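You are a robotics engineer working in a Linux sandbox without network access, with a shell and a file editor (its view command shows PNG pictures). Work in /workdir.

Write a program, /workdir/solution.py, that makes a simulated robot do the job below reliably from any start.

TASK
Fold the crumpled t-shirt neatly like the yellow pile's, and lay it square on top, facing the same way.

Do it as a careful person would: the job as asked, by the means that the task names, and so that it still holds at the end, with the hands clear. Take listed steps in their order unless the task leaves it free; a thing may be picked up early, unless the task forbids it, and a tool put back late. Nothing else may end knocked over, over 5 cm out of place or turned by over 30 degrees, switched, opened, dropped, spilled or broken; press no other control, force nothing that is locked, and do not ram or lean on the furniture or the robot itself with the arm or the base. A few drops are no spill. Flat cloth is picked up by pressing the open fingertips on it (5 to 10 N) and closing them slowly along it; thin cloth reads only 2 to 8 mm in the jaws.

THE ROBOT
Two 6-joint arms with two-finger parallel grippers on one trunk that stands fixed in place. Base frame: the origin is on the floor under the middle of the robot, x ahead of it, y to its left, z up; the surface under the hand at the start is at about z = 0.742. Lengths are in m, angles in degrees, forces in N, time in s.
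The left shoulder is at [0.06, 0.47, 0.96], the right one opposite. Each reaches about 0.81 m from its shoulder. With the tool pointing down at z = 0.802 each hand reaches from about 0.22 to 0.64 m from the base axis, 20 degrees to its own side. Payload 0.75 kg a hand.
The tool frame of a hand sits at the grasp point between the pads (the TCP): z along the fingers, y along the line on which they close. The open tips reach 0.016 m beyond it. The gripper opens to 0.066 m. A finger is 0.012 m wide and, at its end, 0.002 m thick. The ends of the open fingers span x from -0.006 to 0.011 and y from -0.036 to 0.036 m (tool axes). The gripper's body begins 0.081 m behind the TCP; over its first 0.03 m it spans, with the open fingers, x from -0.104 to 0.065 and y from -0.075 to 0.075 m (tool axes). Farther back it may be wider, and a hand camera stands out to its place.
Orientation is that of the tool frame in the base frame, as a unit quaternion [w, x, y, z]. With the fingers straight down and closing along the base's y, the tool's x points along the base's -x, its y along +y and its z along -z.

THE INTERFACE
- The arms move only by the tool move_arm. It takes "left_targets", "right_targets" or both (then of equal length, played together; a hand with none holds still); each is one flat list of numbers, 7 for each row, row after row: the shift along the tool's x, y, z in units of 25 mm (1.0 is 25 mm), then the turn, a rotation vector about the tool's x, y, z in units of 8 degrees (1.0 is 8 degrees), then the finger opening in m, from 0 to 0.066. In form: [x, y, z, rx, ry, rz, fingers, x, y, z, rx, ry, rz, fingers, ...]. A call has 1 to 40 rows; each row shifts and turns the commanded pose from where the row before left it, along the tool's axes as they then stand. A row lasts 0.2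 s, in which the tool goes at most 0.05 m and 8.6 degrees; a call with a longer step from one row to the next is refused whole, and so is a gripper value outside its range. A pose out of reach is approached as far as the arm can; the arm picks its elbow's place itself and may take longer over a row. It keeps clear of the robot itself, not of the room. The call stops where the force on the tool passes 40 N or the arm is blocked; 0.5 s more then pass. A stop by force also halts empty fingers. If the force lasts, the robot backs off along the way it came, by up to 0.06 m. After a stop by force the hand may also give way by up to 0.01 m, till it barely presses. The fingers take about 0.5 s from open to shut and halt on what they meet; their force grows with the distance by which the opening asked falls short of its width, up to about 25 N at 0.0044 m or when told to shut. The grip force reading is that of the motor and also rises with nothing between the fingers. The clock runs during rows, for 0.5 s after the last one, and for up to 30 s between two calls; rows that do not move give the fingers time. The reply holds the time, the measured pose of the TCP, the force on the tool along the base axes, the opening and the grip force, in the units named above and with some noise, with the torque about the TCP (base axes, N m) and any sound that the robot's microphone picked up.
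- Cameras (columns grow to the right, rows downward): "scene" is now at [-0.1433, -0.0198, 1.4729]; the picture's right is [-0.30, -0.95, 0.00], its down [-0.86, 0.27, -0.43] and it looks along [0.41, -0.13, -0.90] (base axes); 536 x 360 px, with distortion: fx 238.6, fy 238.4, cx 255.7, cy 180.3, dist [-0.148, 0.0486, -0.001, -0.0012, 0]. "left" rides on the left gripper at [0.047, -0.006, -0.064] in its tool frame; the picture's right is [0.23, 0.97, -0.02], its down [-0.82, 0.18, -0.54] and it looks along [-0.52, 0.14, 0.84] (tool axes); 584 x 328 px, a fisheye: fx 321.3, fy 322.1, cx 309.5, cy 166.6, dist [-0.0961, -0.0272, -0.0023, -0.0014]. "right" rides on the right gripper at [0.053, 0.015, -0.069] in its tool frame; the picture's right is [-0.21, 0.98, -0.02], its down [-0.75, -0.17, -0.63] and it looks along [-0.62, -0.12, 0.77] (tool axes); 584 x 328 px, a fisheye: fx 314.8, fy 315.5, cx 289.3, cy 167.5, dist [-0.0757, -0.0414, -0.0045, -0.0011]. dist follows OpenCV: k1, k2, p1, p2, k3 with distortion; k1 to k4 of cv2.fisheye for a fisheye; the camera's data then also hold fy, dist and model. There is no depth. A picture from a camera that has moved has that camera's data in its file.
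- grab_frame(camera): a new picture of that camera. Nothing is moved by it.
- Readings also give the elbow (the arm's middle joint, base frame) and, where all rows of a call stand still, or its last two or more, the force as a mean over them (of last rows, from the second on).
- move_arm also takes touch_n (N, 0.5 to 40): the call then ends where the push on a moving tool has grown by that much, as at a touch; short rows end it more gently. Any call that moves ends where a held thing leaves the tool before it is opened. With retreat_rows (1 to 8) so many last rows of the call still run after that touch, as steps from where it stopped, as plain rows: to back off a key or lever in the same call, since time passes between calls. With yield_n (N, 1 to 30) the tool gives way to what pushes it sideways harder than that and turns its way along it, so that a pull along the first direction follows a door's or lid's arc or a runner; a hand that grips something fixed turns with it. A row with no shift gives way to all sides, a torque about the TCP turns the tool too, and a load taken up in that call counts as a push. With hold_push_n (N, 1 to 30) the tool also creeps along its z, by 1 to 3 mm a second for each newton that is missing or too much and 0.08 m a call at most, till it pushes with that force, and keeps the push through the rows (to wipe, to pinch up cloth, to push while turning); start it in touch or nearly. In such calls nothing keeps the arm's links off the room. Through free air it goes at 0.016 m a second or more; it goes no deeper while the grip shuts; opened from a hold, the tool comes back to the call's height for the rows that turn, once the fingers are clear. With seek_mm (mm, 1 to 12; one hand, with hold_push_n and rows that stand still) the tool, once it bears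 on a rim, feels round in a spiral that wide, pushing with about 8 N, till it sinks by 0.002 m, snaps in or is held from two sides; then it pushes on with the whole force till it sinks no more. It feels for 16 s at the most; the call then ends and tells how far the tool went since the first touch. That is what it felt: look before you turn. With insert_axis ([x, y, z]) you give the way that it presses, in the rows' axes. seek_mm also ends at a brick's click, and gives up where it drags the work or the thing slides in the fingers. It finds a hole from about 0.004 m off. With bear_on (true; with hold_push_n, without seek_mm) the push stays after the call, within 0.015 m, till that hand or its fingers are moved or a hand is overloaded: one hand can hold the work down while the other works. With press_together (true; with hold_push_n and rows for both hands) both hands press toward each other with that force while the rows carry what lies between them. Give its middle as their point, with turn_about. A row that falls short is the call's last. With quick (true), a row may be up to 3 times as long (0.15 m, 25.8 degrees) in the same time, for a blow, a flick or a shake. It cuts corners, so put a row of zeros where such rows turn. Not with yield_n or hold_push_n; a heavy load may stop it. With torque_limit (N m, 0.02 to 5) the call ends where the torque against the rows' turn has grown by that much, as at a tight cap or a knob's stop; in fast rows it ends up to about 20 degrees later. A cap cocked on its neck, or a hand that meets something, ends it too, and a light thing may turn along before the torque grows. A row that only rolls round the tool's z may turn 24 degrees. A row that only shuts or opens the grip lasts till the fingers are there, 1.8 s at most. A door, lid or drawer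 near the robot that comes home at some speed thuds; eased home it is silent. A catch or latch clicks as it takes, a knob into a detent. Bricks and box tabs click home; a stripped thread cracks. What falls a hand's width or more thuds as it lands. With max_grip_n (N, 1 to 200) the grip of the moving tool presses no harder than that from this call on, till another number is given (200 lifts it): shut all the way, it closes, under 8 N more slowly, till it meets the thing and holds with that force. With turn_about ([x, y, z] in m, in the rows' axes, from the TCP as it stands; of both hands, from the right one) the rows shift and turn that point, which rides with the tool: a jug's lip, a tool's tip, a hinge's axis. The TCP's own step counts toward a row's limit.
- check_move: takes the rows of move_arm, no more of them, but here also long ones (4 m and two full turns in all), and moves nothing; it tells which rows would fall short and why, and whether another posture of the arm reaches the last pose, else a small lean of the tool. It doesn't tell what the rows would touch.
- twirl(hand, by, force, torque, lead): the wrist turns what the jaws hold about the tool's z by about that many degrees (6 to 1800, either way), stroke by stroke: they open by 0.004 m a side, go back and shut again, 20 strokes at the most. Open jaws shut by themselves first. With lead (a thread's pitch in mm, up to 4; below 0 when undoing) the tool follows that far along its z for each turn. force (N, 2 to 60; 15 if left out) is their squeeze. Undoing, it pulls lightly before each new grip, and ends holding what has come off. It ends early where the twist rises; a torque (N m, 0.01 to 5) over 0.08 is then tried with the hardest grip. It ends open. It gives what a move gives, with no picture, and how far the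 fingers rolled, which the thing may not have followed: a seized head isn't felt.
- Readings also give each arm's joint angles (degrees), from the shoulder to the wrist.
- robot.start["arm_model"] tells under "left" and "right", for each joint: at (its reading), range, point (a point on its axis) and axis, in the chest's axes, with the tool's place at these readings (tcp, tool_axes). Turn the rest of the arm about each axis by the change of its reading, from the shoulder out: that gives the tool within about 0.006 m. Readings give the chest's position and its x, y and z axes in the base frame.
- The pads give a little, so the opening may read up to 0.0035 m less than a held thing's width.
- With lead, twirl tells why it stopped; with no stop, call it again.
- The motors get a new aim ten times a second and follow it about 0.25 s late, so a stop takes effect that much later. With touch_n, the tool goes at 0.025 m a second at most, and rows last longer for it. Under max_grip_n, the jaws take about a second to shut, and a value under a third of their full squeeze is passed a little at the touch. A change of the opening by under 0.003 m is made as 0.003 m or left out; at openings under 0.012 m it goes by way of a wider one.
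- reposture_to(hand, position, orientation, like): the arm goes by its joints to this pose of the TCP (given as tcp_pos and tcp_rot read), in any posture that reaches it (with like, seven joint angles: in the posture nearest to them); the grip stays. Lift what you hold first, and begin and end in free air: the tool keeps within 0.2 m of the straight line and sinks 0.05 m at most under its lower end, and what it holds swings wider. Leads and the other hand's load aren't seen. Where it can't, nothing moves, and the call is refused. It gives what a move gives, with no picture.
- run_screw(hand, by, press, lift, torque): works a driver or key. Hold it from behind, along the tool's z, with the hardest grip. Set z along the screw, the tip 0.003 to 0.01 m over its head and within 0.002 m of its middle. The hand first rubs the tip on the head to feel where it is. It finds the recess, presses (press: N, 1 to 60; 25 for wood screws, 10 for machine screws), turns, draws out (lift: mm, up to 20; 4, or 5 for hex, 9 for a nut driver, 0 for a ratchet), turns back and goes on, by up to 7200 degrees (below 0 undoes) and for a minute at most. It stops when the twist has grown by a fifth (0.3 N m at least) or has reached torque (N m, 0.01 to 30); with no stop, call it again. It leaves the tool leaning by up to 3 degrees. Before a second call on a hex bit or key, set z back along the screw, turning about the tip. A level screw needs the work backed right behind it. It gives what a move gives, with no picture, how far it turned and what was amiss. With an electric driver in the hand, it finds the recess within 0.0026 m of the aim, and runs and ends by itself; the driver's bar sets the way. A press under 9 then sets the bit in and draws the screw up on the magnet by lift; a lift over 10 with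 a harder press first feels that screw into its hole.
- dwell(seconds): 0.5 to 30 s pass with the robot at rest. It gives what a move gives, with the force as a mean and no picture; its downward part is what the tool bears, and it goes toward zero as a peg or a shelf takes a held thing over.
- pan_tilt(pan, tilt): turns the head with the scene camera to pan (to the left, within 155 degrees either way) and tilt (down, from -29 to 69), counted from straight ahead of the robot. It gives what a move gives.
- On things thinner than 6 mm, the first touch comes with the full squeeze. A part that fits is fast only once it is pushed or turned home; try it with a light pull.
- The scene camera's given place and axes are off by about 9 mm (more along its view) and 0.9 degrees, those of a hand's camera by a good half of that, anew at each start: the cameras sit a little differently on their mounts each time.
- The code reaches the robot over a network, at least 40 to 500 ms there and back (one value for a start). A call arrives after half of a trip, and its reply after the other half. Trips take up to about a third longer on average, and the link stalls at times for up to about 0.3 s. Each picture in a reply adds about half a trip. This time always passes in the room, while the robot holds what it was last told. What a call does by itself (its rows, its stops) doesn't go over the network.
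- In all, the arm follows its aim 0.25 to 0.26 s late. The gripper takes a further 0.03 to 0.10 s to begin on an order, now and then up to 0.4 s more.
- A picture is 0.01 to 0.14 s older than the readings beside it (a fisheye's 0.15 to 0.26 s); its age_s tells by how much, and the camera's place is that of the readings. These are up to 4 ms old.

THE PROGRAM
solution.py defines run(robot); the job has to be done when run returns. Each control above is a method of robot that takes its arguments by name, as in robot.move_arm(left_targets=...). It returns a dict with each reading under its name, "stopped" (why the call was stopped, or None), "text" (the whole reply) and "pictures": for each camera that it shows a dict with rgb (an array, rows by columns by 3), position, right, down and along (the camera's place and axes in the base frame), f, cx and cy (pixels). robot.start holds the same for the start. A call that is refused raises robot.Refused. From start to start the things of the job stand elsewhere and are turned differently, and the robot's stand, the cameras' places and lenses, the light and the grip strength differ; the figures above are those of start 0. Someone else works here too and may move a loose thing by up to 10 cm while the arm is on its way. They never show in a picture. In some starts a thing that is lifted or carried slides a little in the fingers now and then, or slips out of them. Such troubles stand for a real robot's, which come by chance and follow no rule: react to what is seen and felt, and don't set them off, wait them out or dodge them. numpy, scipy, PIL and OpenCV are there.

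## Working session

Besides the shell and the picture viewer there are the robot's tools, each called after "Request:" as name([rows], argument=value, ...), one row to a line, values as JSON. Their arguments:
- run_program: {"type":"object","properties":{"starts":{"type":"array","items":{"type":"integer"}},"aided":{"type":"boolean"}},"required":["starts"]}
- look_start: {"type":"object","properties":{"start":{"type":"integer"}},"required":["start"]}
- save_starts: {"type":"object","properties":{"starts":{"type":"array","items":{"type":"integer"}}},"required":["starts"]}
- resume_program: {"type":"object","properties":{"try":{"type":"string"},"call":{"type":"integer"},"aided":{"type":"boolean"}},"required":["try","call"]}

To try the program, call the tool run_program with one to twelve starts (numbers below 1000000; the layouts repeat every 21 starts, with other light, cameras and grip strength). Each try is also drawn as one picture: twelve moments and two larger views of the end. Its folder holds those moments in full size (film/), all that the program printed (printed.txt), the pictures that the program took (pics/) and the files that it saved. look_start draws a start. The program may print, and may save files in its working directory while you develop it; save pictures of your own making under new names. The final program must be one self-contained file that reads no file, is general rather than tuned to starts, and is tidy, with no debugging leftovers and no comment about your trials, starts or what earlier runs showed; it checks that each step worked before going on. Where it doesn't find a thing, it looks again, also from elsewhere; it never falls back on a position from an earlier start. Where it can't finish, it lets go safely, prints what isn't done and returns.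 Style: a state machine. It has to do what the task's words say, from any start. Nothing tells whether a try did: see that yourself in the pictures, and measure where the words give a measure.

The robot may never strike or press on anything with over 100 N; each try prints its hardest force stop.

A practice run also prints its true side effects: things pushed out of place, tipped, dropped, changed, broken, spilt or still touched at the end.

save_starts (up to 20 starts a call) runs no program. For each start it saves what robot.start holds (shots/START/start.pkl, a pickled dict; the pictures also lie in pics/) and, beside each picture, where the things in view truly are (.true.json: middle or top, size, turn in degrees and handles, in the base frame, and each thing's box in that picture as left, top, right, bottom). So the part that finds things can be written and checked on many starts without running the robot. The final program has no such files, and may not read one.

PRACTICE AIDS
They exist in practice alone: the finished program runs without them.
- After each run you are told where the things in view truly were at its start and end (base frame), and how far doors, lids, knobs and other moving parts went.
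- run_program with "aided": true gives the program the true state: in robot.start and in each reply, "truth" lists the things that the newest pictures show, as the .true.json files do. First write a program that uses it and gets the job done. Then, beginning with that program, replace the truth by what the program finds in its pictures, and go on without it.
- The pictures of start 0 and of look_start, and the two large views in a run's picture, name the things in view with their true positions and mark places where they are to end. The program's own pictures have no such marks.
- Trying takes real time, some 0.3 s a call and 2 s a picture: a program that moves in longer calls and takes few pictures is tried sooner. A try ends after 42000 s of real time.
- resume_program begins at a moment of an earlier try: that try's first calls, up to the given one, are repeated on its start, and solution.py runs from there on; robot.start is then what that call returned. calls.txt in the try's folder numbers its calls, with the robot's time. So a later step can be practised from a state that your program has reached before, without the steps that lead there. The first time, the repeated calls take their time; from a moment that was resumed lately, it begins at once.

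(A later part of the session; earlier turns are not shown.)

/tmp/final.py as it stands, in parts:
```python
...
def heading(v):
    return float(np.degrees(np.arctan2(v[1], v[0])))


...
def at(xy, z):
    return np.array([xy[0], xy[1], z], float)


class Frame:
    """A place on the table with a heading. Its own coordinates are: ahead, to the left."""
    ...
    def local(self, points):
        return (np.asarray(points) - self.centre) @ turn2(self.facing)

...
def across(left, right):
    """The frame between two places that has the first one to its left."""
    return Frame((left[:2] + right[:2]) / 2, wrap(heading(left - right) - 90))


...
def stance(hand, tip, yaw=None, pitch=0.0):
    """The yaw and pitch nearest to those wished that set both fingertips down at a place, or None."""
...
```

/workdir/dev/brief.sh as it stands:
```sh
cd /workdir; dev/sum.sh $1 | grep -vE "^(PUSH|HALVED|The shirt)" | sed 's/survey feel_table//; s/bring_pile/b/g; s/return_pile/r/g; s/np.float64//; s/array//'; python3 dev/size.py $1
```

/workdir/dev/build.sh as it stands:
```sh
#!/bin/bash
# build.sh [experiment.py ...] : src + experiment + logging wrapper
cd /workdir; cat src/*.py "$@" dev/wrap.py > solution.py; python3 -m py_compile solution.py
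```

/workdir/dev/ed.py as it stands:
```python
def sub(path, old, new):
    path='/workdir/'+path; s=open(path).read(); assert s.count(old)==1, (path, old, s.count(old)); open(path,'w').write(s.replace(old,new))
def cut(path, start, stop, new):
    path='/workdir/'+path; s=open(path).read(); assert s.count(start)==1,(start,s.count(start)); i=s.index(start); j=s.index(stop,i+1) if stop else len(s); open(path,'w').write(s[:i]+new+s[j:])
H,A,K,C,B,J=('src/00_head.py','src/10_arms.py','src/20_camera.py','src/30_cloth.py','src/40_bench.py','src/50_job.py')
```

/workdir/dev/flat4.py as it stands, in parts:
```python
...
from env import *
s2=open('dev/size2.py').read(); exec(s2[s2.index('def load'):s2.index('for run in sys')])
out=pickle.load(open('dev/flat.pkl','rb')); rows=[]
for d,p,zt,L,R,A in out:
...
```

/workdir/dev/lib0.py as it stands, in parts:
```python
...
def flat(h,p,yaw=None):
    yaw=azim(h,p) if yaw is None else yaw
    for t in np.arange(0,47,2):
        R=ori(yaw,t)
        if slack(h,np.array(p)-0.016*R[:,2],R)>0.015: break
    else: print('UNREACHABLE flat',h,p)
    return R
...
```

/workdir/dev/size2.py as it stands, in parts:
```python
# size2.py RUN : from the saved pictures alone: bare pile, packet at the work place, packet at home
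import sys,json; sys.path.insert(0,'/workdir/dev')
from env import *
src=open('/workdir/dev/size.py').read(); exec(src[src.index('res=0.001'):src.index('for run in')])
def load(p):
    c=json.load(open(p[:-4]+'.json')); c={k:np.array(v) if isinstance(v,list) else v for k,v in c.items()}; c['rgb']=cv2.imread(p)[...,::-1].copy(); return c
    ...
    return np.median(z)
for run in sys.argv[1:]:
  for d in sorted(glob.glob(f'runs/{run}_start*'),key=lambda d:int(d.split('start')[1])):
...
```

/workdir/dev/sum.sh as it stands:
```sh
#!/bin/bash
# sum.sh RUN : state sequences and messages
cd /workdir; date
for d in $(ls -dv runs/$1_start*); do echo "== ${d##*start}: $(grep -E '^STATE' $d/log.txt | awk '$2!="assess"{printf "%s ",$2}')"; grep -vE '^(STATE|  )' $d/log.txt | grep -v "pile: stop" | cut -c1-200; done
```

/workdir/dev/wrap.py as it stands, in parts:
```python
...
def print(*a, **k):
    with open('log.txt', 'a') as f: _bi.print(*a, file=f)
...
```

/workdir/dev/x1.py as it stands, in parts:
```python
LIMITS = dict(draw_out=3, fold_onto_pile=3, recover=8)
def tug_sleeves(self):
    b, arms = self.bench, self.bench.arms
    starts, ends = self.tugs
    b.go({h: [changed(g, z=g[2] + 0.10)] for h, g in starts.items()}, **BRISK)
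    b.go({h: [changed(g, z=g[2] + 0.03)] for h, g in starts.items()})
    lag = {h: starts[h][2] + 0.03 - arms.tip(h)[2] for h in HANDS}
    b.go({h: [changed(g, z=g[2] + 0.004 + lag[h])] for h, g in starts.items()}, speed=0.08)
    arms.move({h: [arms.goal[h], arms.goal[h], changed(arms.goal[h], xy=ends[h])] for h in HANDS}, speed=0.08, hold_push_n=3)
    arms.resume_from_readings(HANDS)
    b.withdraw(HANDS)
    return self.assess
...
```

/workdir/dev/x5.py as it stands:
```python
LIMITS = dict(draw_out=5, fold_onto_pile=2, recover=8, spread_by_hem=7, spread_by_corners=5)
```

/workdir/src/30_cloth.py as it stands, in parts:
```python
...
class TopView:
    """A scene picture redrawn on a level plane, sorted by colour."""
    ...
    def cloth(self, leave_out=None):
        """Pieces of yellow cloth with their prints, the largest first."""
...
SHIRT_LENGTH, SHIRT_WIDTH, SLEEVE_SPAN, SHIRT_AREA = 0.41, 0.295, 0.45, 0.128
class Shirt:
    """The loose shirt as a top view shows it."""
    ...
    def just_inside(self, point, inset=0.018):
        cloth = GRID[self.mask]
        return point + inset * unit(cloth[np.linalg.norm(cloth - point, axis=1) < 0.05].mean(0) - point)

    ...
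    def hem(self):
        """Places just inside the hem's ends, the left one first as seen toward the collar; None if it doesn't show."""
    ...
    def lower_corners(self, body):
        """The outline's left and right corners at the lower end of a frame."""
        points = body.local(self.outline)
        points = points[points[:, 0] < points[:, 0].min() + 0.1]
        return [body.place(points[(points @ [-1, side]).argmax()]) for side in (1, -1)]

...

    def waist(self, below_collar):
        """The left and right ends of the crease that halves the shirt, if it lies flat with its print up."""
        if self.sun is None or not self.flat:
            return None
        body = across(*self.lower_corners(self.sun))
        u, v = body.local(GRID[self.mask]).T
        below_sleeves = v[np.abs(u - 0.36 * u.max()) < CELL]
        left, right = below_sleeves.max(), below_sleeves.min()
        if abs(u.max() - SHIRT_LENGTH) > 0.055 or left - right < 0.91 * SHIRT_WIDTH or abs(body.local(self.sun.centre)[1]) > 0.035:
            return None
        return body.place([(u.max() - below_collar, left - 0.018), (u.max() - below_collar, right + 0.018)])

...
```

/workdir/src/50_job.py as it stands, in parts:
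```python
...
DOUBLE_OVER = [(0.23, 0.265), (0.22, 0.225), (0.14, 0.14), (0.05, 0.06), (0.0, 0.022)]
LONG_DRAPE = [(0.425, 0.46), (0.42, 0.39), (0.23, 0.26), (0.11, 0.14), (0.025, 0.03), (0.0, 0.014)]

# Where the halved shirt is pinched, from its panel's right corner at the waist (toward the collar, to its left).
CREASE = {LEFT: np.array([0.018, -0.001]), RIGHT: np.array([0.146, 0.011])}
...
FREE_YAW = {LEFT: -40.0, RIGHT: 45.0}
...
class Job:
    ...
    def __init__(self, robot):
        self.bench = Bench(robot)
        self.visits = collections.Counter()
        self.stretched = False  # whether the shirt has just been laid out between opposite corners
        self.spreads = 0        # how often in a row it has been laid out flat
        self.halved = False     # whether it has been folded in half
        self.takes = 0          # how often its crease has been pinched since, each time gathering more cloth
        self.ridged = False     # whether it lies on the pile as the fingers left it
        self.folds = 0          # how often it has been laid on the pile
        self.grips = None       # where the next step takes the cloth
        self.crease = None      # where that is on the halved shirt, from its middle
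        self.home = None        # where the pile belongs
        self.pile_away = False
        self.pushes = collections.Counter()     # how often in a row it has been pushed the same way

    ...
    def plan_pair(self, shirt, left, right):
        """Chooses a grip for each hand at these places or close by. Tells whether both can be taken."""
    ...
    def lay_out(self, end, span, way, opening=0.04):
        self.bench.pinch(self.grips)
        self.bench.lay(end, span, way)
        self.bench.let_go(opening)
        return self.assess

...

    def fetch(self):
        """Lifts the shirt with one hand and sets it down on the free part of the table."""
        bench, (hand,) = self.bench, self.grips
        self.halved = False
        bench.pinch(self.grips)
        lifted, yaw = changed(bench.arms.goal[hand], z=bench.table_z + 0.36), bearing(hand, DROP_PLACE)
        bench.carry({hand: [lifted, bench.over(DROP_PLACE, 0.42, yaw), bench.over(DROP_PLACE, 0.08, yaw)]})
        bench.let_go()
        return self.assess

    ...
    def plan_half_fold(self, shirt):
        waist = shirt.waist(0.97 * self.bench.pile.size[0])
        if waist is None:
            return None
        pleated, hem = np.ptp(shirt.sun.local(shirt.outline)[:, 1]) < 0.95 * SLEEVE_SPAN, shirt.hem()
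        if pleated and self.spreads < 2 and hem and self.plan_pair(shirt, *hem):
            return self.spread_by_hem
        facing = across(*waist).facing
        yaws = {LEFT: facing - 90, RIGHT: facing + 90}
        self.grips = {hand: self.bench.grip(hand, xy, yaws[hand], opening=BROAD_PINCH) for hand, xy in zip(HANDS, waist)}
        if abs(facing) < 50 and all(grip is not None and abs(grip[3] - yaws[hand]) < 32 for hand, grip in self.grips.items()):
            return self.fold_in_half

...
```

View /workdir/m1.png

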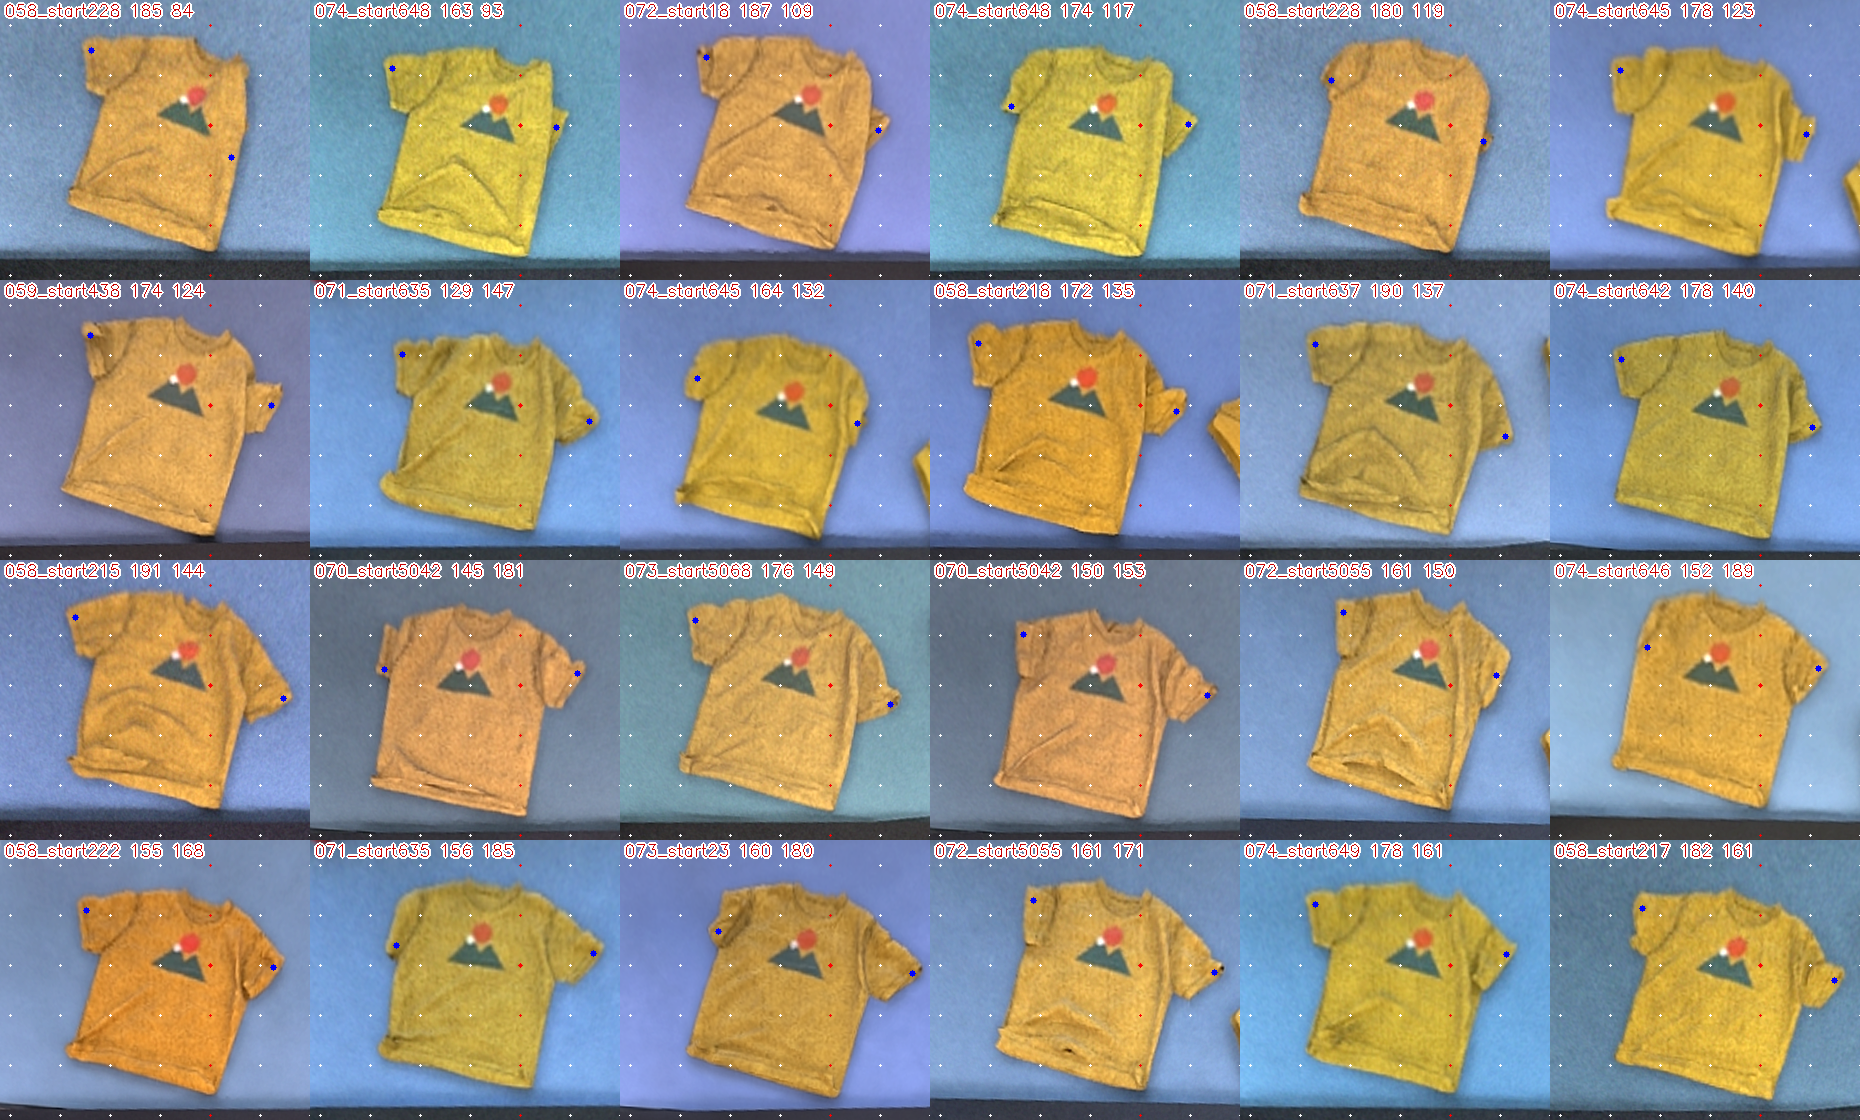

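```bash
cd /workdir && cat > /tmp/e.py <<'EOF'
import sys; sys.path.insert(0,'/workdir/dev')
from ed import *
sub(C,'''    def waist(self, below_collar):
''','''    def chest(self):
        """The frame at the print's sun that faces away from the hem."""
        return Frame(self.sun.centre, heading(self.sun.centre - across(*self.lower_corners(self.sun)).centre))

    def tucked(self):
        """Whether a shoulder is turned under."""
        u, v = self.chest().local(self.outline).T
        return min(v[u > 0.045].max(initial=0), -v[u > 0.045].min(initial=0)) < 0.455 * SHIRT_WIDTH

    def cuffs(self):
        """Places just inside the left and right sleeves' ends; None if one is hidden."""
        u, v = self.chest().local(self.outline).T
        v = np.where(u > -0.08, v, 0)
        if min(v.max(), -v.min()) < 0.48 * SHIRT_WIDTH:
            return None
        return [self.just_inside(self.outline[end], 0.014) for end in (v.argmax(), v.argmin())]

    def waist(self, below_collar):
''')
cut(J,"        pleated, hem = np.ptp","        facing = across(*waist).facing",'''        if shirt.tucked() and self.spreads < 4:
            for pair, state in ((shirt.cuffs(), self.tug_sleeves), (shirt.hem(), self.spread_by_hem)):
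                if pair and self.plan_pair(shirt, *pair):
                    self.chest = shirt.chest()
                    return state
''')
sub(J,'''    def fetch(self):
''','''    def tug_sleeves(self):
        """Draws the cuffs apart just above the table, so that a shoulder that is turned under comes out."""
        self.spreads += 1
        return self.lay_out(self.chest, SLEEVE_SPAN, TUG)

    def fetch(self):
''')
sub(J,'''        self.crease = None      # where that is on the halved shirt, from its middle
''','''        self.crease = None      # where that is on the halved shirt, from its middle
        self.chest = None       # where the flat shirt's chest lies
''')
sub(J,'''LONG_DRAPE = [(0.425, 0.46), (0.42, 0.39), (0.23, 0.26), (0.11, 0.14), (0.025, 0.03), (0.0, 0.014)]
''','''LONG_DRAPE = [(0.425, 0.46), (0.42, 0.39), (0.23, 0.26), (0.11, 0.14), (0.025, 0.03), (0.0, 0.014)]
TUG = [(0.015, 0.06), (0.015, 0.014)]
''')
EOF
python3 /tmp/e.py && dev/build.sh dev/x5.py && cat dev/env.py | head -30 && cat > dev/flat5.py <<'EOF'
import sys,json; sys.path.insert(0,'/workdir/dev')
from env import *
s2=open('dev/size2.py').read(); exec(s2[s2.index('def load'):s2.index('for run in sys')])
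out=pickle.load(open('dev/flat.pkl','rb'))
for d,p,zt,L,R,A in out:
    c=load(p); V=TopView(c,zt+0.006); S=Shirt(V,V.cloth()[0])
    if S.tucked():
        cf=S.cuffs(); u,v=S.chest().local(S.outline).T; v=np.where(u>-0.08,v,0)
        print(d, S.waist(0.222) is not None, round(v.max(),3), round(v.min(),3), cf and np.round(S.chest().local(cf),3).tolist(), cf and [stance(h,at(xy,zt),FREE_YAW[h]+across(*cf).facing) for h,xy in zip(HANDS,cf)])
EOF
python3 dev/flat5.py; r=036_1; python3 dev/mock.py $r:0 $r:1 $r:3 $r:5 $r:7 $r:8 $r:9 $r:10 $r:10 $r:10 $r:12 $r:12 $r:13 $r:14 $r:14 | tail -8
```

```text
import sys,pickle,time; sys.path.insert(0,'/workdir/dev')
from viz import *
for _f in sorted(glob.glob('/workdir/src/*.py')): exec(compile(open(_f).read(),_f,'exec'))
np.set_printoptions(precision=3,suppress=True,linewidth=200)
class Canvas:
    def __init__(s,cam,z,x=(0.17,0.77),y=(-0.3,0.45),res=0.0025): s.x,s.y,s.res=x,y,res; s.im=top(cam,z,x,y,res)
    def px(s,p): p=np.atleast_2d(p); return np.round(np.stack([(s.y[1]-p[:,1])/s.res,(s.x[1]-p[:,0])/s.res],1)).astype(np.int32)
    def line(s,p,c,closed=True): cv2.polylines(s.im,[s.px(p)],closed,c,1,cv2.LINE_AA)
    def dot(s,p,c,r=3):
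        for q in s.px(p): cv2.circle(s.im,tuple(int(v) for v in q),r,c,-1)
    def truth(s,t):
        s.dot(np.array(t['own_corners'][:2]),(255,0,0)); s.dot(np.array(t['own_corners'][2:]),(0,255,0)); s.dot(np.array(t['neck']),(255,0,255))
058_start228 True 0.245 -0.124 None None
058_start228 True 0.204 -0.152 [[-0.022, 0.191], [-0.03, -0.138]] [(np.float64(-61.93447289570307), np.float64(0.0)), (np.float64(23.065527104296933), np.float64(0.0))]
059_start438 True 0.224 -0.192 [[0.014, 0.21], [0.003, -0.178]] [(np.float64(-56.14681471990306), np.float64(16.0)), (np.float64(23.853185280096938), np.float64(0.0))]
071_start635 True 0.222 -0.204 [[-0.01, 0.208], [-0.008, -0.19]] [(np.float64(-59.78209354799287), np.float64(6.0)), (np.float64(25.217906452007128), np.float64(0.0))]
072_start18 True 0.238 -0.163 [[-0.004, 0.225], [-0.01, -0.149]] [(np.float64(-57.768006418803566), np.float64(14.0)), (np.float64(22.231993581196434), np.float64(0.0))]
074_start645 True 0.236 -0.184 [[-0.002, 0.223], [-0.004, -0.17]] [(np.float64(-58.87853949986285), np.float64(2.0)), (np.float64(26.121460500137147), np.float64(0.0))]
074_start645 True 0.207 -0.152 [[-0.038, 0.193], [-0.012, -0.138]] [(np.float64(-55.661850600918314), np.float64(0.0)), (np.float64(29.338149399081686), np.float64(2.0))]
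074_start648 True 0.24 -0.135 None None
074_start648 True 0.196 -0.178 [[-0.058, 0.184], [0.013, -0.165]] [(np.float64(-45.86930260338761), np.float64(0.0)), (np.float64(39.13069739661239), np.float64(0.0))]
  picture 19 call #101 push_pile/look
PUSH 0 0.51 len 0.1 aim [ 0.499 -0.291] -1 miss [ 0.004 -0.005] -1.0 skew 5.6 []
STATE return_pile call 101 wall 7
STATE inspect call 101 wall 7
  picture 20 call #102 inspect/look
DISORDER 0.18 (array([-0.009,  0.002]), 0) []
The shirt lies folded on the pile.
```

```bash
cd /workdir; ls old/v074
```

```text
00_head.py
10_arms.py
20_camera.py
30_cloth.py
35_push.py
40_bench.py
50_job.py
```

Request:
run_program(starts=[18,39,60,81,123,144,438,648,645,5055,635,646], aided=true)

```text
start 18: the program ran to its end; ended at 217 s after 107 calls; force stops 0; side effects: none; picture: runs/075_start18/film.png
truly, at the start (base frame, m): yellow souvenir t-shirt middle [0.464, -0.077, 0.769], its own corners (two of the hem, then the upper outer ends) [[0.399, -0.07, 0.743], [0.442, -0.151, 0.743], [0.476, -0.173, 0.743], [0.408, -0.003, 0.743]], the middle of its top edge [0.566, -0.082, 0.743], 20% lying open; folded yellow t-shirt middle [0.403, -0.37, 0.773], turned -96.0 degrees; folded yellow t-shirt middle [0.413, -0.371, 0.752], turned -99.0 degrees
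truly, at the end (base frame, m): yellow souvenir t-shirt middle [0.404, -0.363, 0.795], its own corners (two of the hem, then the upper outer ends) [[0.49, -0.366, 0.785], [0.481, -0.392, 0.784], [0.424, -0.338, 0.794], [0.432, -0.398, 0.784]], the middle of its top edge [0.518, -0.38, 0.786], 28% lying open; folded yellow t-shirt middle [0.404, -0.372, 0.773], turned -95.0 degrees; folded yellow t-shirt middle [0.414, -0.37, 0.752], turned -98.0 degrees

start 39: the program ran to its end; ended at 202 s after 107 calls; force stops 0; side effects: none; picture: runs/075_start39/film.png
truly, at the start (base frame, m): yellow souvenir t-shirt middle [0.464, -0.077, 0.769], its own corners (two of the hem, then the upper outer ends) [[0.399, -0.07, 0.743], [0.442, -0.151, 0.743], [0.476, -0.173, 0.743], [0.408, -0.003, 0.743]], the middle of its top edge [0.566, -0.082, 0.743], 20% lying open; folded yellow t-shirt middle [0.403, -0.37, 0.773], turned -96.0 degrees; folded yellow t-shirt middle [0.413, -0.371, 0.752], turned -99.0 degrees
truly, at the end (base frame, m): yellow souvenir t-shirt middle [0.398, -0.356, 0.794], its own corners (two of the hem, then the upper outer ends) [[0.489, -0.353, 0.785], [0.48, -0.386, 0.784], [0.4, -0.319, 0.799], [0.434, -0.385, 0.784]], the middle of its top edge [0.507, -0.375, 0.788], 28% lying open; folded yellow t-shirt middle [0.398, -0.368, 0.773], turned -94.0 degrees; folded yellow t-shirt middle [0.407, -0.36, 0.752], turned -94.0 degrees

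start 60: the program ran to its end; ended at 113 s after 60 calls; force stops 0; side effects: none; picture: runs/075_start60/film.png
truly, at the start (base frame, m): yellow souvenir t-shirt middle [0.464, -0.077, 0.769], its own corners (two of the hem, then the upper outer ends) [[0.399, -0.07, 0.743], [0.442, -0.151, 0.743], [0.476, -0.173, 0.743], [0.408, -0.003, 0.743]], the middle of its top edge [0.566, -0.082, 0.743], 20% lying open; folded yellow t-shirt middle [0.403, -0.37, 0.773], turned -96.0 degrees; folded yellow t-shirt middle [0.413, -0.371, 0.752], turned -99.0 degrees
truly, at the end (base frame, m): yellow souvenir t-shirt middle [0.474, 0.0, 0.75], its own corners (two of the hem, then the upper outer ends) [[0.397, 0.193, 0.76], [0.314, -0.065, 0.747], [0.482, -0.182, 0.743], [0.583, 0.185, 0.761]], the middle of its top edge [0.631, -0.05, 0.749], 68% lying open; folded yellow t-shirt middle [0.403, -0.37, 0.773], turned -96.0 degrees; folded yellow t-shirt middle [0.413, -0.371, 0.752], turned -99.0 degrees
CRASH

start 81: the program ran to its end; ended at 188 s after 107 calls; force stops 0; side effects: none; picture: runs/075_start81/film.png
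truly, at the start (base frame, m): yellow souvenir t-shirt middle [0.464, -0.077, 0.769], its own corners (two of the hem, then the upper outer ends) [[0.399, -0.07, 0.743], [0.442, -0.151, 0.743], [0.476, -0.173, 0.743], [0.408, -0.003, 0.743]], the middle of its top edge [0.566, -0.082, 0.743], 20% lying open; folded yellow t-shirt middle [0.403, -0.37, 0.773], turned -96.0 degrees; folded yellow t-shirt middle [0.413, -0.371, 0.752], turned -99.0 degrees
truly, at the end (base frame, m): yellow souvenir t-shirt middle [0.397, -0.359, 0.794], its own corners (two of the hem, then the upper outer ends) [[0.492, -0.345, 0.786], [0.456, -0.43, 0.795], [0.416, -0.332, 0.794], [0.453, -0.381, 0.784]], the middle of its top edge [0.505, -0.385, 0.789], 29% lying open; folded yellow t-shirt middle [0.399, -0.368, 0.773], turned -97.0 degrees; folded yellow t-shirt middle [0.41, -0.364, 0.752], turned -98.0 degrees

start 123: the program ran to its end; ended at 112 s after 59 calls; force stops 0; side effects: none; picture: runs/075_start123/film.png
truly, at the start (base frame, m): yellow souvenir t-shirt middle [0.464, -0.077, 0.769], its own corners (two of the hem, then the upper outer ends) [[0.399, -0.07, 0.743], [0.442, -0.151, 0.743], [0.476, -0.173, 0.743], [0.408, -0.003, 0.743]], the middle of its top edge [0.566, -0.082, 0.743], 20% lying open; folded yellow t-shirt middle [0.403, -0.37, 0.773], turned -96.0 degrees; folded yellow t-shirt middle [0.413, -0.371, 0.752], turned -99.0 degrees
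truly, at the end (base frame, m): yellow souvenir t-shirt middle [0.48, 0.064, 0.748], its own corners (two of the hem, then the upper outer ends) [[0.371, 0.245, 0.759], [0.308, -0.026, 0.747], [0.512, -0.17, 0.752], [0.645, 0.253, 0.751]], the middle of its top edge [0.629, 0.004, 0.745], 79% lying open; folded yellow t-shirt middle [0.403, -0.37, 0.773], turned -96.0 degrees; folded yellow t-shirt middle [0.413, -0.371, 0.752], turned -99.0 degrees
CRASH

start 144: the program ran to its end; ended at 102 s after 60 calls; force stops 0; side effects: none; picture: runs/075_start144/film.png
truly, at the start (base frame, m): yellow souvenir t-shirt middle [0.464, -0.077, 0.769], its own corners (two of the hem, then the upper outer ends) [[0.399, -0.07, 0.743], [0.442, -0.151, 0.743], [0.476, -0.173, 0.743], [0.408, -0.003, 0.743]], the middle of its top edge [0.566, -0.082, 0.743], 20% lying open; folded yellow t-shirt middle [0.403, -0.37, 0.773], turned -96.0 degrees; folded yellow t-shirt middle [0.413, -0.371, 0.752], turned -99.0 degrees
truly, at the end (base frame, m): yellow souvenir t-shirt middle [0.488, 0.06, 0.748], its own corners (two of the hem, then the upper outer ends) [[0.365, 0.232, 0.761], [0.317, -0.048, 0.747], [0.495, -0.162, 0.745], [0.636, 0.201, 0.761]], the middle of its top edge [0.645, 0.03, 0.743], 74% lying open; folded yellow t-shirt middle [0.403, -0.37, 0.773], turned -96.0 degrees; folded yellow t-shirt middle [0.413, -0.371, 0.752], turned -99.0 degrees
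CRASH

start 438: the program ran to its end; ended at 105 s after 59 calls; force stops 0; side effects: none; picture: runs/075_start438/film.png
truly, at the start (base frame, m): yellow souvenir t-shirt middle [0.464, -0.077, 0.769], its own corners (two of the hem, then the upper outer ends) [[0.399, -0.07, 0.743], [0.442, -0.151, 0.743], [0.476, -0.173, 0.743], [0.408, -0.003, 0.743]], the middle of its top edge [0.566, -0.082, 0.743], 20% lying open; folded yellow t-shirt middle [0.403, -0.37, 0.773], turned -96.0 degrees; folded yellow t-shirt middle [0.413, -0.371, 0.752], turned -99.0 degrees
truly, at the end (base frame, m): yellow souvenir t-shirt middle [0.484, 0.065, 0.746], its own corners (two of the hem, then the upper outer ends) [[0.363, 0.248, 0.752], [0.288, -0.032, 0.748], [0.525, -0.177, 0.749], [0.637, 0.268, 0.755]], the middle of its top edge [0.659, 0.016, 0.743], 86% lying open; folded yellow t-shirt middle [0.403, -0.37, 0.773], turned -96.0 degrees; folded yellow t-shirt middle [0.413, -0.371, 0.752], turned -99.0 degrees
CRASH

start 648: the program ran to its end; ended at 179 s after 107 calls; force stops 0; side effects: none; picture: runs/075_start648/film.png
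truly, at the start (base frame, m): yellow souvenir t-shirt middle [0.464, -0.077, 0.769], its own corners (two of the hem, then the upper outer ends) [[0.399, -0.07, 0.743], [0.442, -0.151, 0.743], [0.476, -0.173, 0.743], [0.408, -0.003, 0.743]], the middle of its top edge [0.566, -0.082, 0.743], 20% lying open; folded yellow t-shirt middle [0.403, -0.37, 0.773], turned -96.0 degrees; folded yellow t-shirt middle [0.413, -0.371, 0.752], turned -99.0 degrees
truly, at the end (base frame, m): yellow souvenir t-shirt middle [0.397, -0.352, 0.794], its own corners (two of the hem, then the upper outer ends) [[0.5, -0.335, 0.785], [0.445, -0.43, 0.796], [0.405, -0.318, 0.798], [0.446, -0.377, 0.785]], the middle of its top edge [0.506, -0.385, 0.787], 29% lying open; folded yellow t-shirt middle [0.398, -0.362, 0.773], turned -98.0 degrees; folded yellow t-shirt middle [0.41, -0.358, 0.752], turned -98.0 degrees

start 645: the program ran to its end; ended at 195 s after 101 calls; force stops 0; side effects: none; picture: runs/075_start645/film.png
truly, at the start (base frame, m): yellow souvenir t-shirt middle [0.442, 0.008, 0.761], its own corners (two of the hem, then the upper outer ends) [[0.378, 0.022, 0.734], [0.412, -0.063, 0.734], [0.444, -0.089, 0.734], [0.393, 0.087, 0.734]], the middle of its top edge [0.543, -0.007, 0.734], 20% lying open; folded yellow t-shirt middle [0.329, -0.289, 0.764], turned -71.0 degrees; folded yellow t-shirt middle [0.338, -0.28, 0.743], turned -74.0 degrees
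truly, at the end (base frame, m): yellow souvenir t-shirt middle [0.342, -0.29, 0.784], its own corners (two of the hem, then the upper outer ends) [[0.413, -0.236, 0.776], [0.407, -0.286, 0.782], [0.366, -0.256, 0.791], [0.376, -0.316, 0.776]], the middle of its top edge [0.458, -0.269, 0.776], 30% lying open; folded yellow t-shirt middle [0.356, -0.29, 0.764], turned -77.0 degrees

start 5055: the program ran to its end; ended at 200 s after 101 calls; force stops 0; side effects: none; picture: runs/075_start5055/film.png
truly, at the start (base frame, m): yellow souvenir t-shirt middle [0.442, 0.008, 0.761], its own corners (two of the hem, then the upper outer ends) [[0.378, 0.022, 0.734], [0.412, -0.063, 0.734], [0.444, -0.089, 0.734], [0.393, 0.087, 0.734]], the middle of its top edge [0.543, -0.006, 0.734], 20% lying open; folded yellow t-shirt middle [0.329, -0.288, 0.764], turned -71.0 degrees; folded yellow t-shirt middle [0.338, -0.28, 0.743], turned -74.0 degrees
truly, at the end (base frame, m): yellow souvenir t-shirt middle [0.347, -0.282, 0.786], its own corners (two of the hem, then the upper outer ends) [[0.418, -0.261, 0.778], [0.413, -0.32, 0.785], [0.359, -0.246, 0.786], [0.407, -0.313, 0.776]], the middle of its top edge [0.465, -0.263, 0.776], 29% lying open; folded yellow t-shirt middle [0.355, -0.285, 0.764], turned -77.0 degrees

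start 635: the program ran to its end; ended at 225 s after 118 calls; force stops 0; side effects: none; picture: runs/075_start635/film.png
truly, at the start (base frame, m): yellow souvenir t-shirt middle [0.392, -0.124, 0.76], its own corners (two of the hem, then the upper outer ends) [[0.342, -0.082, 0.734], [0.333, -0.174, 0.734], [0.35, -0.211, 0.733], [0.385, -0.031, 0.733]], the middle of its top edge [0.476, -0.182, 0.734], 21% lying open; folded yellow t-shirt middle [0.386, -0.427, 0.763], turned -93.0 degrees; folded yellow t-shirt middle [0.396, -0.427, 0.742], turned -96.0 degrees
truly, at the end (base frame, m): yellow souvenir t-shirt middle [0.368, -0.419, 0.784], its own corners (two of the hem, then the upper outer ends) [[0.456, -0.407, 0.775], [0.446, -0.431, 0.775], [0.41, -0.373, 0.783], [0.381, -0.457, 0.775]], the middle of its top edge [0.482, -0.433, 0.776], 28% lying open; folded yellow t-shirt middle [0.387, -0.428, 0.763], turned -95.0 degrees; folded yellow t-shirt middle [0.4, -0.43, 0.742], turned -95.0 degrees

start 646: the program ran to its end; ended at 572 s after 249 calls; force stops 0; side effects: none; picture: runs/075_start646/film.png
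truly, at the start (base frame, m): yellow souvenir t-shirt middle [0.466, -0.033, 0.759], its own corners (two of the hem, then the upper outer ends) [[0.402, -0.019, 0.733], [0.437, -0.104, 0.733], [0.469, -0.129, 0.732], [0.416, 0.046, 0.732]], the middle of its top edge [0.567, -0.046, 0.733], 20% lying open; folded yellow t-shirt middle [0.339, -0.306, 0.762], turned -86.0 degrees; folded yellow t-shirt middle [0.349, -0.302, 0.741], turned -88.0 degrees
truly, at the end (base frame, m): yellow souvenir t-shirt middle [0.467, 0.105, 0.736], its own corners (two of the hem, then the upper outer ends) [[0.271, -0.003, 0.748], [0.357, 0.276, 0.746], [0.609, 0.238, 0.74], [0.534, -0.137, 0.74]], the middle of its top edge [0.66, 0.066, 0.733], 83% lying open; folded yellow t-shirt middle [0.332, -0.315, 0.762], turned -93.0 degrees; folded yellow t-shirt middle [0.337, -0.318, 0.741], turned -90.0 degrees
```

```bash
cd /workdir; dev/brief.sh 075 2>&1 | cut -c1-420; tail -25 runs/075_start60/printed.txt
```

```text
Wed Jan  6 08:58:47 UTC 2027
== 18:  spread_by_corners spread_by_hem fold_in_half b b b take_crease fold_onto_pile inspect smooth inspect r r r inspect 
DISORDER 0.49 (([0.016, 0.004]), -2) ((0.034), [[-106, -61], [90, -80], [104, 105], [-97, 101]])
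DISORDER 0.45 (([0.014, 0.006]), -2) ((0.031), [[-111, -64], [92, -81], [103, 103], [-97, 101]])
DISORDER 0.28 (([0.014, 0.006]), -2) ((0.032), [[-107, -65], [96, -83], [106, 104], [-97, 92]])
== 39:  spread_by_corners spread_by_hem fold_in_half b b b take_crease fold_onto_pile inspect smooth inspect r r r inspect 
DISORDER 0.55 (([0.015, 0.003]), 0) ((0.033), [[-108, -64], [99, -74], [105, 108], [-97, 104]])
DISORDER 0.55 (([0.012, 0.003]), 0) ((0.03), [[-107, -71], [100, -74], [104, 108], [-97, 105]])
DISORDER 0.23 (([0.012, 0.001]), 0) ((0.035), [[-96, 94], [-107, -72], [102, -77], [106, 105]])
== 60:  spread_by_corners spread_by_hem tug_sleeves 
Traceback (most recent call last):
_pickle.PicklingError: Can't pickle <class '<run_path>.Frame'>: import of module '<run_path>' failed

== 81:  spread_by_corners spread_by_hem fold_in_half b b b take_crease fold_onto_pile inspect smooth inspect r r r inspect 
DISORDER 0.59 (([ 0.007, -0.   ]), 1) ((0.035), [[-109, -69], [101, -75], [98, 114], [-102, 98]])
DISORDER 0.59 (([ 0.005, -0.   ]), -1) ((0.034), [[-110, -79], [78, -96], [98, 113], [-102, 99]])
DISORDER 0.11 (([ 0.005, -0.   ]), -1) ((0.037), [[-108, -80], [99, -85], [103, 107], [-98, 91]])
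== 123:  spread_by_corners spread_by_hem tug_sleeves 
Traceback (most recent call last):
_pickle.PicklingError: Can't pickle <class '<run_path>.Frame'>: import of module '<run_path>' failed

== 144:  spread_by_corners spread_by_hem tug_sleeves 
Traceback (most recent call last):
_pickle.PicklingError: Can't pickle <class '<run_path>.Frame'>: import of module '<run_path>' failed

== 438:  spread_by_corners spread_by_hem tug_sleeves 
Traceback (most recent call last):
_pickle.PicklingError: Can't pickle <class '<run_path>.Frame'>: import of module '<run_path>' failed

== 635:  spread_by_corners spread_by_hem spread_by_hem fold_in_half b b b take_crease fold_onto_pile inspect smooth inspect r r r inspect 
DISORDER 0.35 (([-0.007, -0.   ]), -1) ((0.031), [[-112, -74], [92, -88], [83, 97], [-113, 98]])
DISORDER 0.35 (([-0.009,  0.   ]), -1) ((0.031), [[-113, -83], [87, -93], [83, 97], [-113, 98]])
DISORDER 0.17 (([-0.009,  0.   ]), -1) ((0.03), [[-116, -82], [85, -96], [85, 93], [-109, 101]])
== 645:  spread_by_corners spread_by_hem fold_in_half b b b take_crease fold_onto_pile inspect smooth inspect r r inspect 
DISORDER 0.27 (([0.005, 0.003]), -1) ((0.031), [[-107, -84], [97, -95], [90, 103], [-111, 92]])
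DISORDER 0.25 (([ 0.002, -0.003]), -1) ((0.032), [[-106, -88], [96, -100], [90, 103], [-111, 92]])
DISORDER 0.19 (([ 0.002, -0.003]), -1) ((0.031), [[-111, 87], [-108, -89], [96, -104], [90, 100]])
== 646:  spread_by_corners spread_by_hem fold_in_half b take_crease fold_onto_pile inspect clear_pile fetch r r draw_out stretch spread_by_corners draw_out stretch draw_out stretch spread_by_corners draw_out stretch spread_by_corners draw_out stretch spread_by_corners spread_by_hem draw_out 
DISORDER 1.59 (([0.002, 0.001]), 3) ((0.04), [[-121, -84], [92, -82], [94, 82], [-163, 80]])
inspect: the shirt does not lie square on the pile
Not done: the shirt does not lie folded on the pile (dev limit draw_out).
== 648:  spread_by_corners spread_by_hem fold_in_half b b b take_crease fold_onto_pile inspect smooth inspect r r r inspect 
DISORDER 0.55 (([ 0.008, -0.   ]), -1) ((0.042), [[-108, -57], [90, -86], [107, 107], [-94, 104]])
DISORDER 0.53 (([ 0.005, -0.001]), -2) ((0.038), [[-99, -76], [89, -90], [108, 106], [-94, 104]])
DISORDER 0.16 (([ 0.005, -0.001]), -2) ((0.04), [[-96, -79], [93, -95], [111, 99], [-91, 93]])
== 5055:  spread_by_corners spread_by_hem fold_in_half b b b take_crease fold_onto_pile inspect smooth inspect r r inspect 
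DISORDER 0.45 (([0.015, 0.006]), 0) ((0.038), [[-106, -75], [96, -91], [104, 103], [-102, 88]])
DISORDER 0.37 (([0.012, 0.005]), 0) ((0.038), [[-104, -86], [95, -95], [104, 103], [-102, 88]])
DISORDER 0.23 (([0.012, 0.005]), -1) ((0.038), [[-101, 93], [-106, -80], [94, -93], [106, 105]])
075_start18  fit 184 | L   91 R  -91 W  182 far  107 near -117 | L  106 R  -91 W  197 far  118 near -129 | L  106 R  -92 W  198 far  116 near -129
075_start39  fit 184 | L   89 R  -90 W  179 far  107 near -118 | L  109 R  -88 W  197 far  112 near -130 | L  108 R  -90 W  198 far  114 near -131
Traceback (most recent call last):
  File "/workdir/dev/size.py", line 16, in <module>
    ev=pickle.load(open(d+'/ev.pkl','rb')); I=[i for i,e in enumerate(ev) if e['kind']=='pic' and 'inspect' in e['who'] and e['memo']['pile_away']]
EOFError: Ran out of input
CRASH
```

```bash
cd /workdir && cat dev/wrap.py; cat dev/size2.py; cat dev/zoom.py; ls runs/075_start60/pics runs/075_start646/pics | tr '\n' ' '
```

```text
# ======== practice logging ========
import pickle as _pickle, time as _time, builtins as _bi
np.set_printoptions(precision=3, suppress=True, linewidth=200)
_EV = []
def print(*a, **k):
    with open('log.txt', 'a') as f: _bi.print(*a, file=f)
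def note(kind, **k):
    _EV.append(dict(kind=kind, **k)); _pickle.dump(_EV, open('ev.pkl', 'wb'))
class _Proxy:
    def __init__(s, r): s._r = r; s.n = 0; s.truth = None; s.t = r.start.get('t', 0); s.w0 = _time.time()
    def __getattr__(s, name):
        f = getattr(s._r, name)
        if name in ('start', 'Refused'): return f
        def g(**k):
            r = f(**k); s.n += 1; s.t = r.get('t', s.t)
            if name == 'grab_frame':
                s.truth = r.get('truth')
            if name == 'move_arm':
                hs = [h for h in HANDS if h + '_targets' in k]
                odd = [l for l in r['text'].split('\n') if not l.startswith(('left_', 'right_', 'chest', 'head', 't:', 'left joints', 'right joints', 'stops so far'))]
                print(f"  #{s.n} t={s.t} w={_time.time()-s.w0:.0f} rows={len(k[hs[0]+'_targets'])//7}", {a: b for a, b in k.items() if 'targets' not in a} or '', odd or '')
                for h in hs:
                    A = _ARMS[0]
                    print('      ', h[0], 'goal', A.goal[h][:5], 'err', np.round((np.array(r[h+'_tcp_pos']) - A.sent[h][0]) * 1e3), 'F', r[h+'_ft_force'], 'M', np.round(A.read_pose(h)[1].T @ r[h+'_moment'], 2).tolist(), 'w', r[h+'_gripper_width'], r[h+'_grasp_force'], 'J', [round(j) for j in r.get(h+'_joint angles', [])])
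            return {a: b for a, b in r.items() if a != 'truth'}
        return g
_ARMS = []
_ai = Arms.__init__
def _ai2(s, r): _ai(s, r); _ARMS[:] = [s]
Arms.__init__ = _ai2
_bp = Bench.picture
def _bp2(s):
    c = _bp(s)
    if s.cam is not None:
        import sys
        who = '/'.join(sys._getframe(i).f_code.co_name for i in (3, 2))
        print(f'  picture {len(_EV)} call #{s.robot.n} {who}')
        note('pic', who=who, cam=c, zt=s.table_z, ph=PILE_HEIGHT, off=s.arms.offset, truth=s.robot.truth, n=s.robot.n, t=s.robot.t, goal=dict(s.arms.goal), sent=dict(s.arms.sent),
             pile=None if s.pile is None else (s.pile.centre, s.pile.facing, s.pile.size), memo=_memo())
    return c
Bench.picture = _bp2
_pi = Bench.press_and_shut
def _pi2(s, grips, *a, **k):
    print('  pinch', grips, a, k); note('pinch', grips={h: (g[:2], *g[2:]) for h, g in grips.items()}); return _pi(s, grips, *a, **k)
Bench.press_and_shut = _pi2
_JOB = []
def _memo():
    if not _JOB: return None
    return {k: (('Box', v.centre, v.facing, v.size) if isinstance(v, Box) else v.copy() if hasattr(v, 'copy') else v) for k, v in _JOB[0].__dict__.items() if k not in ('bench', 'grips')}
def _logged(name):
    f = getattr(Job, name)
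    def g(s):
        _JOB[:] = [s]; print('STATE', name, 'call', s.bench.robot.n, 'wall', round(_time.time() - s.bench.robot.w0))
        if name in globals().get('LIMITS', {}) and s.visits[name] > LIMITS[name]: raise Failure('dev limit ' + name)
        return f(s)
    g.__name__ = name; setattr(Job, name, g)
import inspect as _in
for _n, _f in list(vars(Job).items()):
    if _in.isfunction(_f) and _f.__code__.co_argcount == 1 and _n != 'run': _logged(_n)
_ds = Bench.disorder
def _ds2(s, top):
    d = _ds(s, top); p = s.pile; m = top and top.mark(); t = truth_of(s, 'yellow souv')
    print('DISORDER', round(d, 2), m and (p.local(m.centre), round(m.facing - p.facing)),
          t and (round(t[0]['top_z'] - s.table_z - 0.042, 3), np.round(p.local(np.array(t[0]['corners'])[:, :2]) * 1000).astype(int).tolist()))
    return d
Bench.disorder = _ds2
def truth_of(b, name):
    return [t for t in (b.robot.truth or []) if t['name'].startswith(name)]
_pp = Bench.push_pile
def _pp2(s, p):
    q = p if p.length <= 0.22 else Push(p.box, p.after(0.45))
    try: _pp(s, p)
    finally: print('PUSH', q.toward, round(q.strain, 2), 'len', round(q.length, 2), 'aim', q.end.centre, round(q.end.facing), 'miss', q.end.local(s.pile.centre), round(s.pile.facing - q.end.facing, 1), 'skew', round(s.skew, 1),
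                   [(s.pile.local(t['centre'][:2]), round(t['yaw'] + 90 - s.pile.facing)) for t in truth_of(s, 'folded yellow')])
Bench.push_pile = _pp2
_hv = Shirt.halved
def _hv2(s, w):
    b = _hv(s, w); print('HALVED', round(s.area / SHIRT_AREA, 2), b and (b.centre, round(b.facing, 1), b.size, b.local(s.sun.centre))); return b
Shirt.halved = _hv2
_run = run
def run(robot):
    try: _run(_Proxy(robot))
    except Exception:
        import traceback; print(traceback.format_exc()); _bi.print('CRASH')
# size2.py RUN : from the saved pictures alone: bare pile, packet at the work place, packet at home
import sys,json; sys.path.insert(0,'/workdir/dev')
from env import *
src=open('/workdir/dev/size.py').read(); exec(src[src.index('res=0.001'):src.index('for run in')])
def load(p):
    c=json.load(open(p[:-4]+'.json')); c={k:np.array(v) if isinstance(v,list) else v for k,v in c.items()}; c['rgb']=cv2.imread(p)[...,::-1].copy(); return c
def table(s):
    z=[]
    for f in glob.glob('shots/*/pics/*.true.json'):
        if int(f.split('/')[1])%21==s%21:
            t=json.load(open(f)); t=t if isinstance(t,list) else next(v for v in t.values() if isinstance(v,list))
            z+=[x['own_corners'][0][2]-0.002 for x in t if 'own_corners' in x and x['name'].startswith('yellow souv')]
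    return np.median(z)
for run in sys.argv[1:]:
  for d in sorted(glob.glob(f'runs/{run}_start*'),key=lambda d:int(d.split('start')[1])):
    ps=sorted(glob.glob(d+'/pics/*_scene.png'))[7:]
    if len(ps)<3: continue
    zt=table(int(d.split('start')[1])); cams=[load(p) for p in ps]; j=None
    for i in range(len(cams)-1,-1,-1):
        V=TopView(cams[i],zt+0.04); pc=V.cloth()
        if sum(area_of(p) for p in pc)>0.085:
            P=find_piles(V)
            if P: j=i; P=P[0]; break
    if j is None or j==len(cams)-1: print(d,'no packet'); continue
    def mark(c):
        V=TopView(c,zt+0.068); return Shirt(V,V.cloth()[0]).mark()
    M=[mark(c) for c in cams[j+1:]]; k=max(i for i,m in enumerate(M) if i==0 or m and M[0] and apart(m.centre,M[0].centre)<0.02)
    out=d[5:].ljust(14)
    for i,z in ((j,0.032),(j+1,0.054),(j+1+k,0.054)):
        im,m,u,v=patch(cams[i],P,zt+z)
        out+=f' | L {v[m].max()*1e3:4.0f} R {v[m].min()*1e3:4.0f} W {np.ptp(v[m])*1e3:4.0f} far {u[m].max()*1e3:4.0f} near {u[m].min()*1e3:4.0f}'
        if i==j: lab(im,d[5:]); ims.append(im)
    ims.append(im)
    if M[k] and M[-1]:
        H=Frame(M[-1].place(M[k].local(P.centre)),M[-1].facing+P.facing-M[k].facing); out+=f' | sun {np.round(P.local(M[k].centre)*1e3)} turn {M[k].facing-P.facing:.0f}'
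    else:
        V=TopView(cams[-1],zt+0.054); H=Frame(Shirt(V,V.cloth()[0]).centre,0)
    ims.append(patch(cams[-1],H,zt+0.054)[0]); print(out)
sheet(ims[:36],6,'m1.png')
# zoom.py RUN starts : the last pictures, enlarged round the work place
import sys,json; sys.path.insert(0,'/workdir/dev')
from env import *
s2=open('dev/size2.py').read(); exec(s2[s2.index('def load'):s2.index('for run in sys')])
ims=[]
for s in sys.argv[2:]:
    ps=sorted(glob.glob(f'runs/{sys.argv[1]}_start{s}/pics/*_scene.png'))[7:]; zt=table(int(s)); cams=[load(p) for p in ps]
    j=max(i for i,c in enumerate(cams) if sum(area_of(p) for p in TopView(c,zt+0.04).cloth())>0.085)
    f=max(i for i,c in enumerate(cams) if area_of(TopView(c,zt).cloth()[0])>0.105 and len(TopView(c,zt).cloth())>1)
    ims+=[top(cams[f],zt,(0.2,0.77),(-0.12,0.45),0.0012),top(cams[j],zt,(0.17,0.74),(-0.22,0.35),0.0012)]+[top(cams[i],zt+0.06,(0.24,0.525),(-0.27,0.015),0.0006) for i in (j+1,j+2)]
    lab(ims[-4],s)
ims=[np.clip(im[:474,:474]*(235/np.percentile(im,99)),0,255).astype(np.uint8) for im in ims]
sheet(ims,4,'m1.png')
runs/075_start60/pics: 000_left.json 000_left.png 000_right.json 000_right.png 000_scene.json 000_scene.png 004_scene.json 004_scene.png 006_scene.json 006_scene.png 008_scene.json 008_scene.png 010_scene.json 010_scene.png 012_scene.json 012_scene.png 014_scene.json 014_scene.png 016_scene.json 016_scene.png 022_scene.json 022_scene.png 043_scene.json 043_scene.png 059_scene.json 059_scene.png 074_scene.json 074_scene.png  runs/075_start646/pics: 000_left.json 000_left.png 000_right.json 000_right.png 000_scene.json 000_scene.png 004_scene.json 004_scene.png 006_scene.json 006_scene.png 008_scene.json 008_scene.png 010_scene.json 010_scene.png 012_scene.json 012_scene.png 014_scene.json 014_scene.png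 016_scene.json 016_scene.png 022_scene.json 022_scene.png 042_scene.json 042_scene.png 057_scene.json 057_scene.png 072_scene.json 072_scene.png 079_scene.json 079_scene.png 080_scene.json 080_scene.png 096_scene.json 096_scene.png 108_scene.json 108_scene.png 115_scene.json 115_scene.png 116_scene.json 116_scene.png 125_scene.json 125_scene.png 137_scene.json 137_scene.png 151_scene.json 151_scene.png 160_scene.json 160_scene.png 172_scene.json 172_scene.png 181_scene.json 181_scene.png 193_scene.json 193_scene.png 206_scene.json 206_scene.png 214_scene.json 214_scene.png 226_scene.json 226_scene.png 238_scene.json 238_scene.png 246_scene.json 246_scene.png 258_scene.json 258_scene.png 269_scene.json 269_scene.png 281_scene.json 281_scene.png 282_scene.json 282_scene.png 
```

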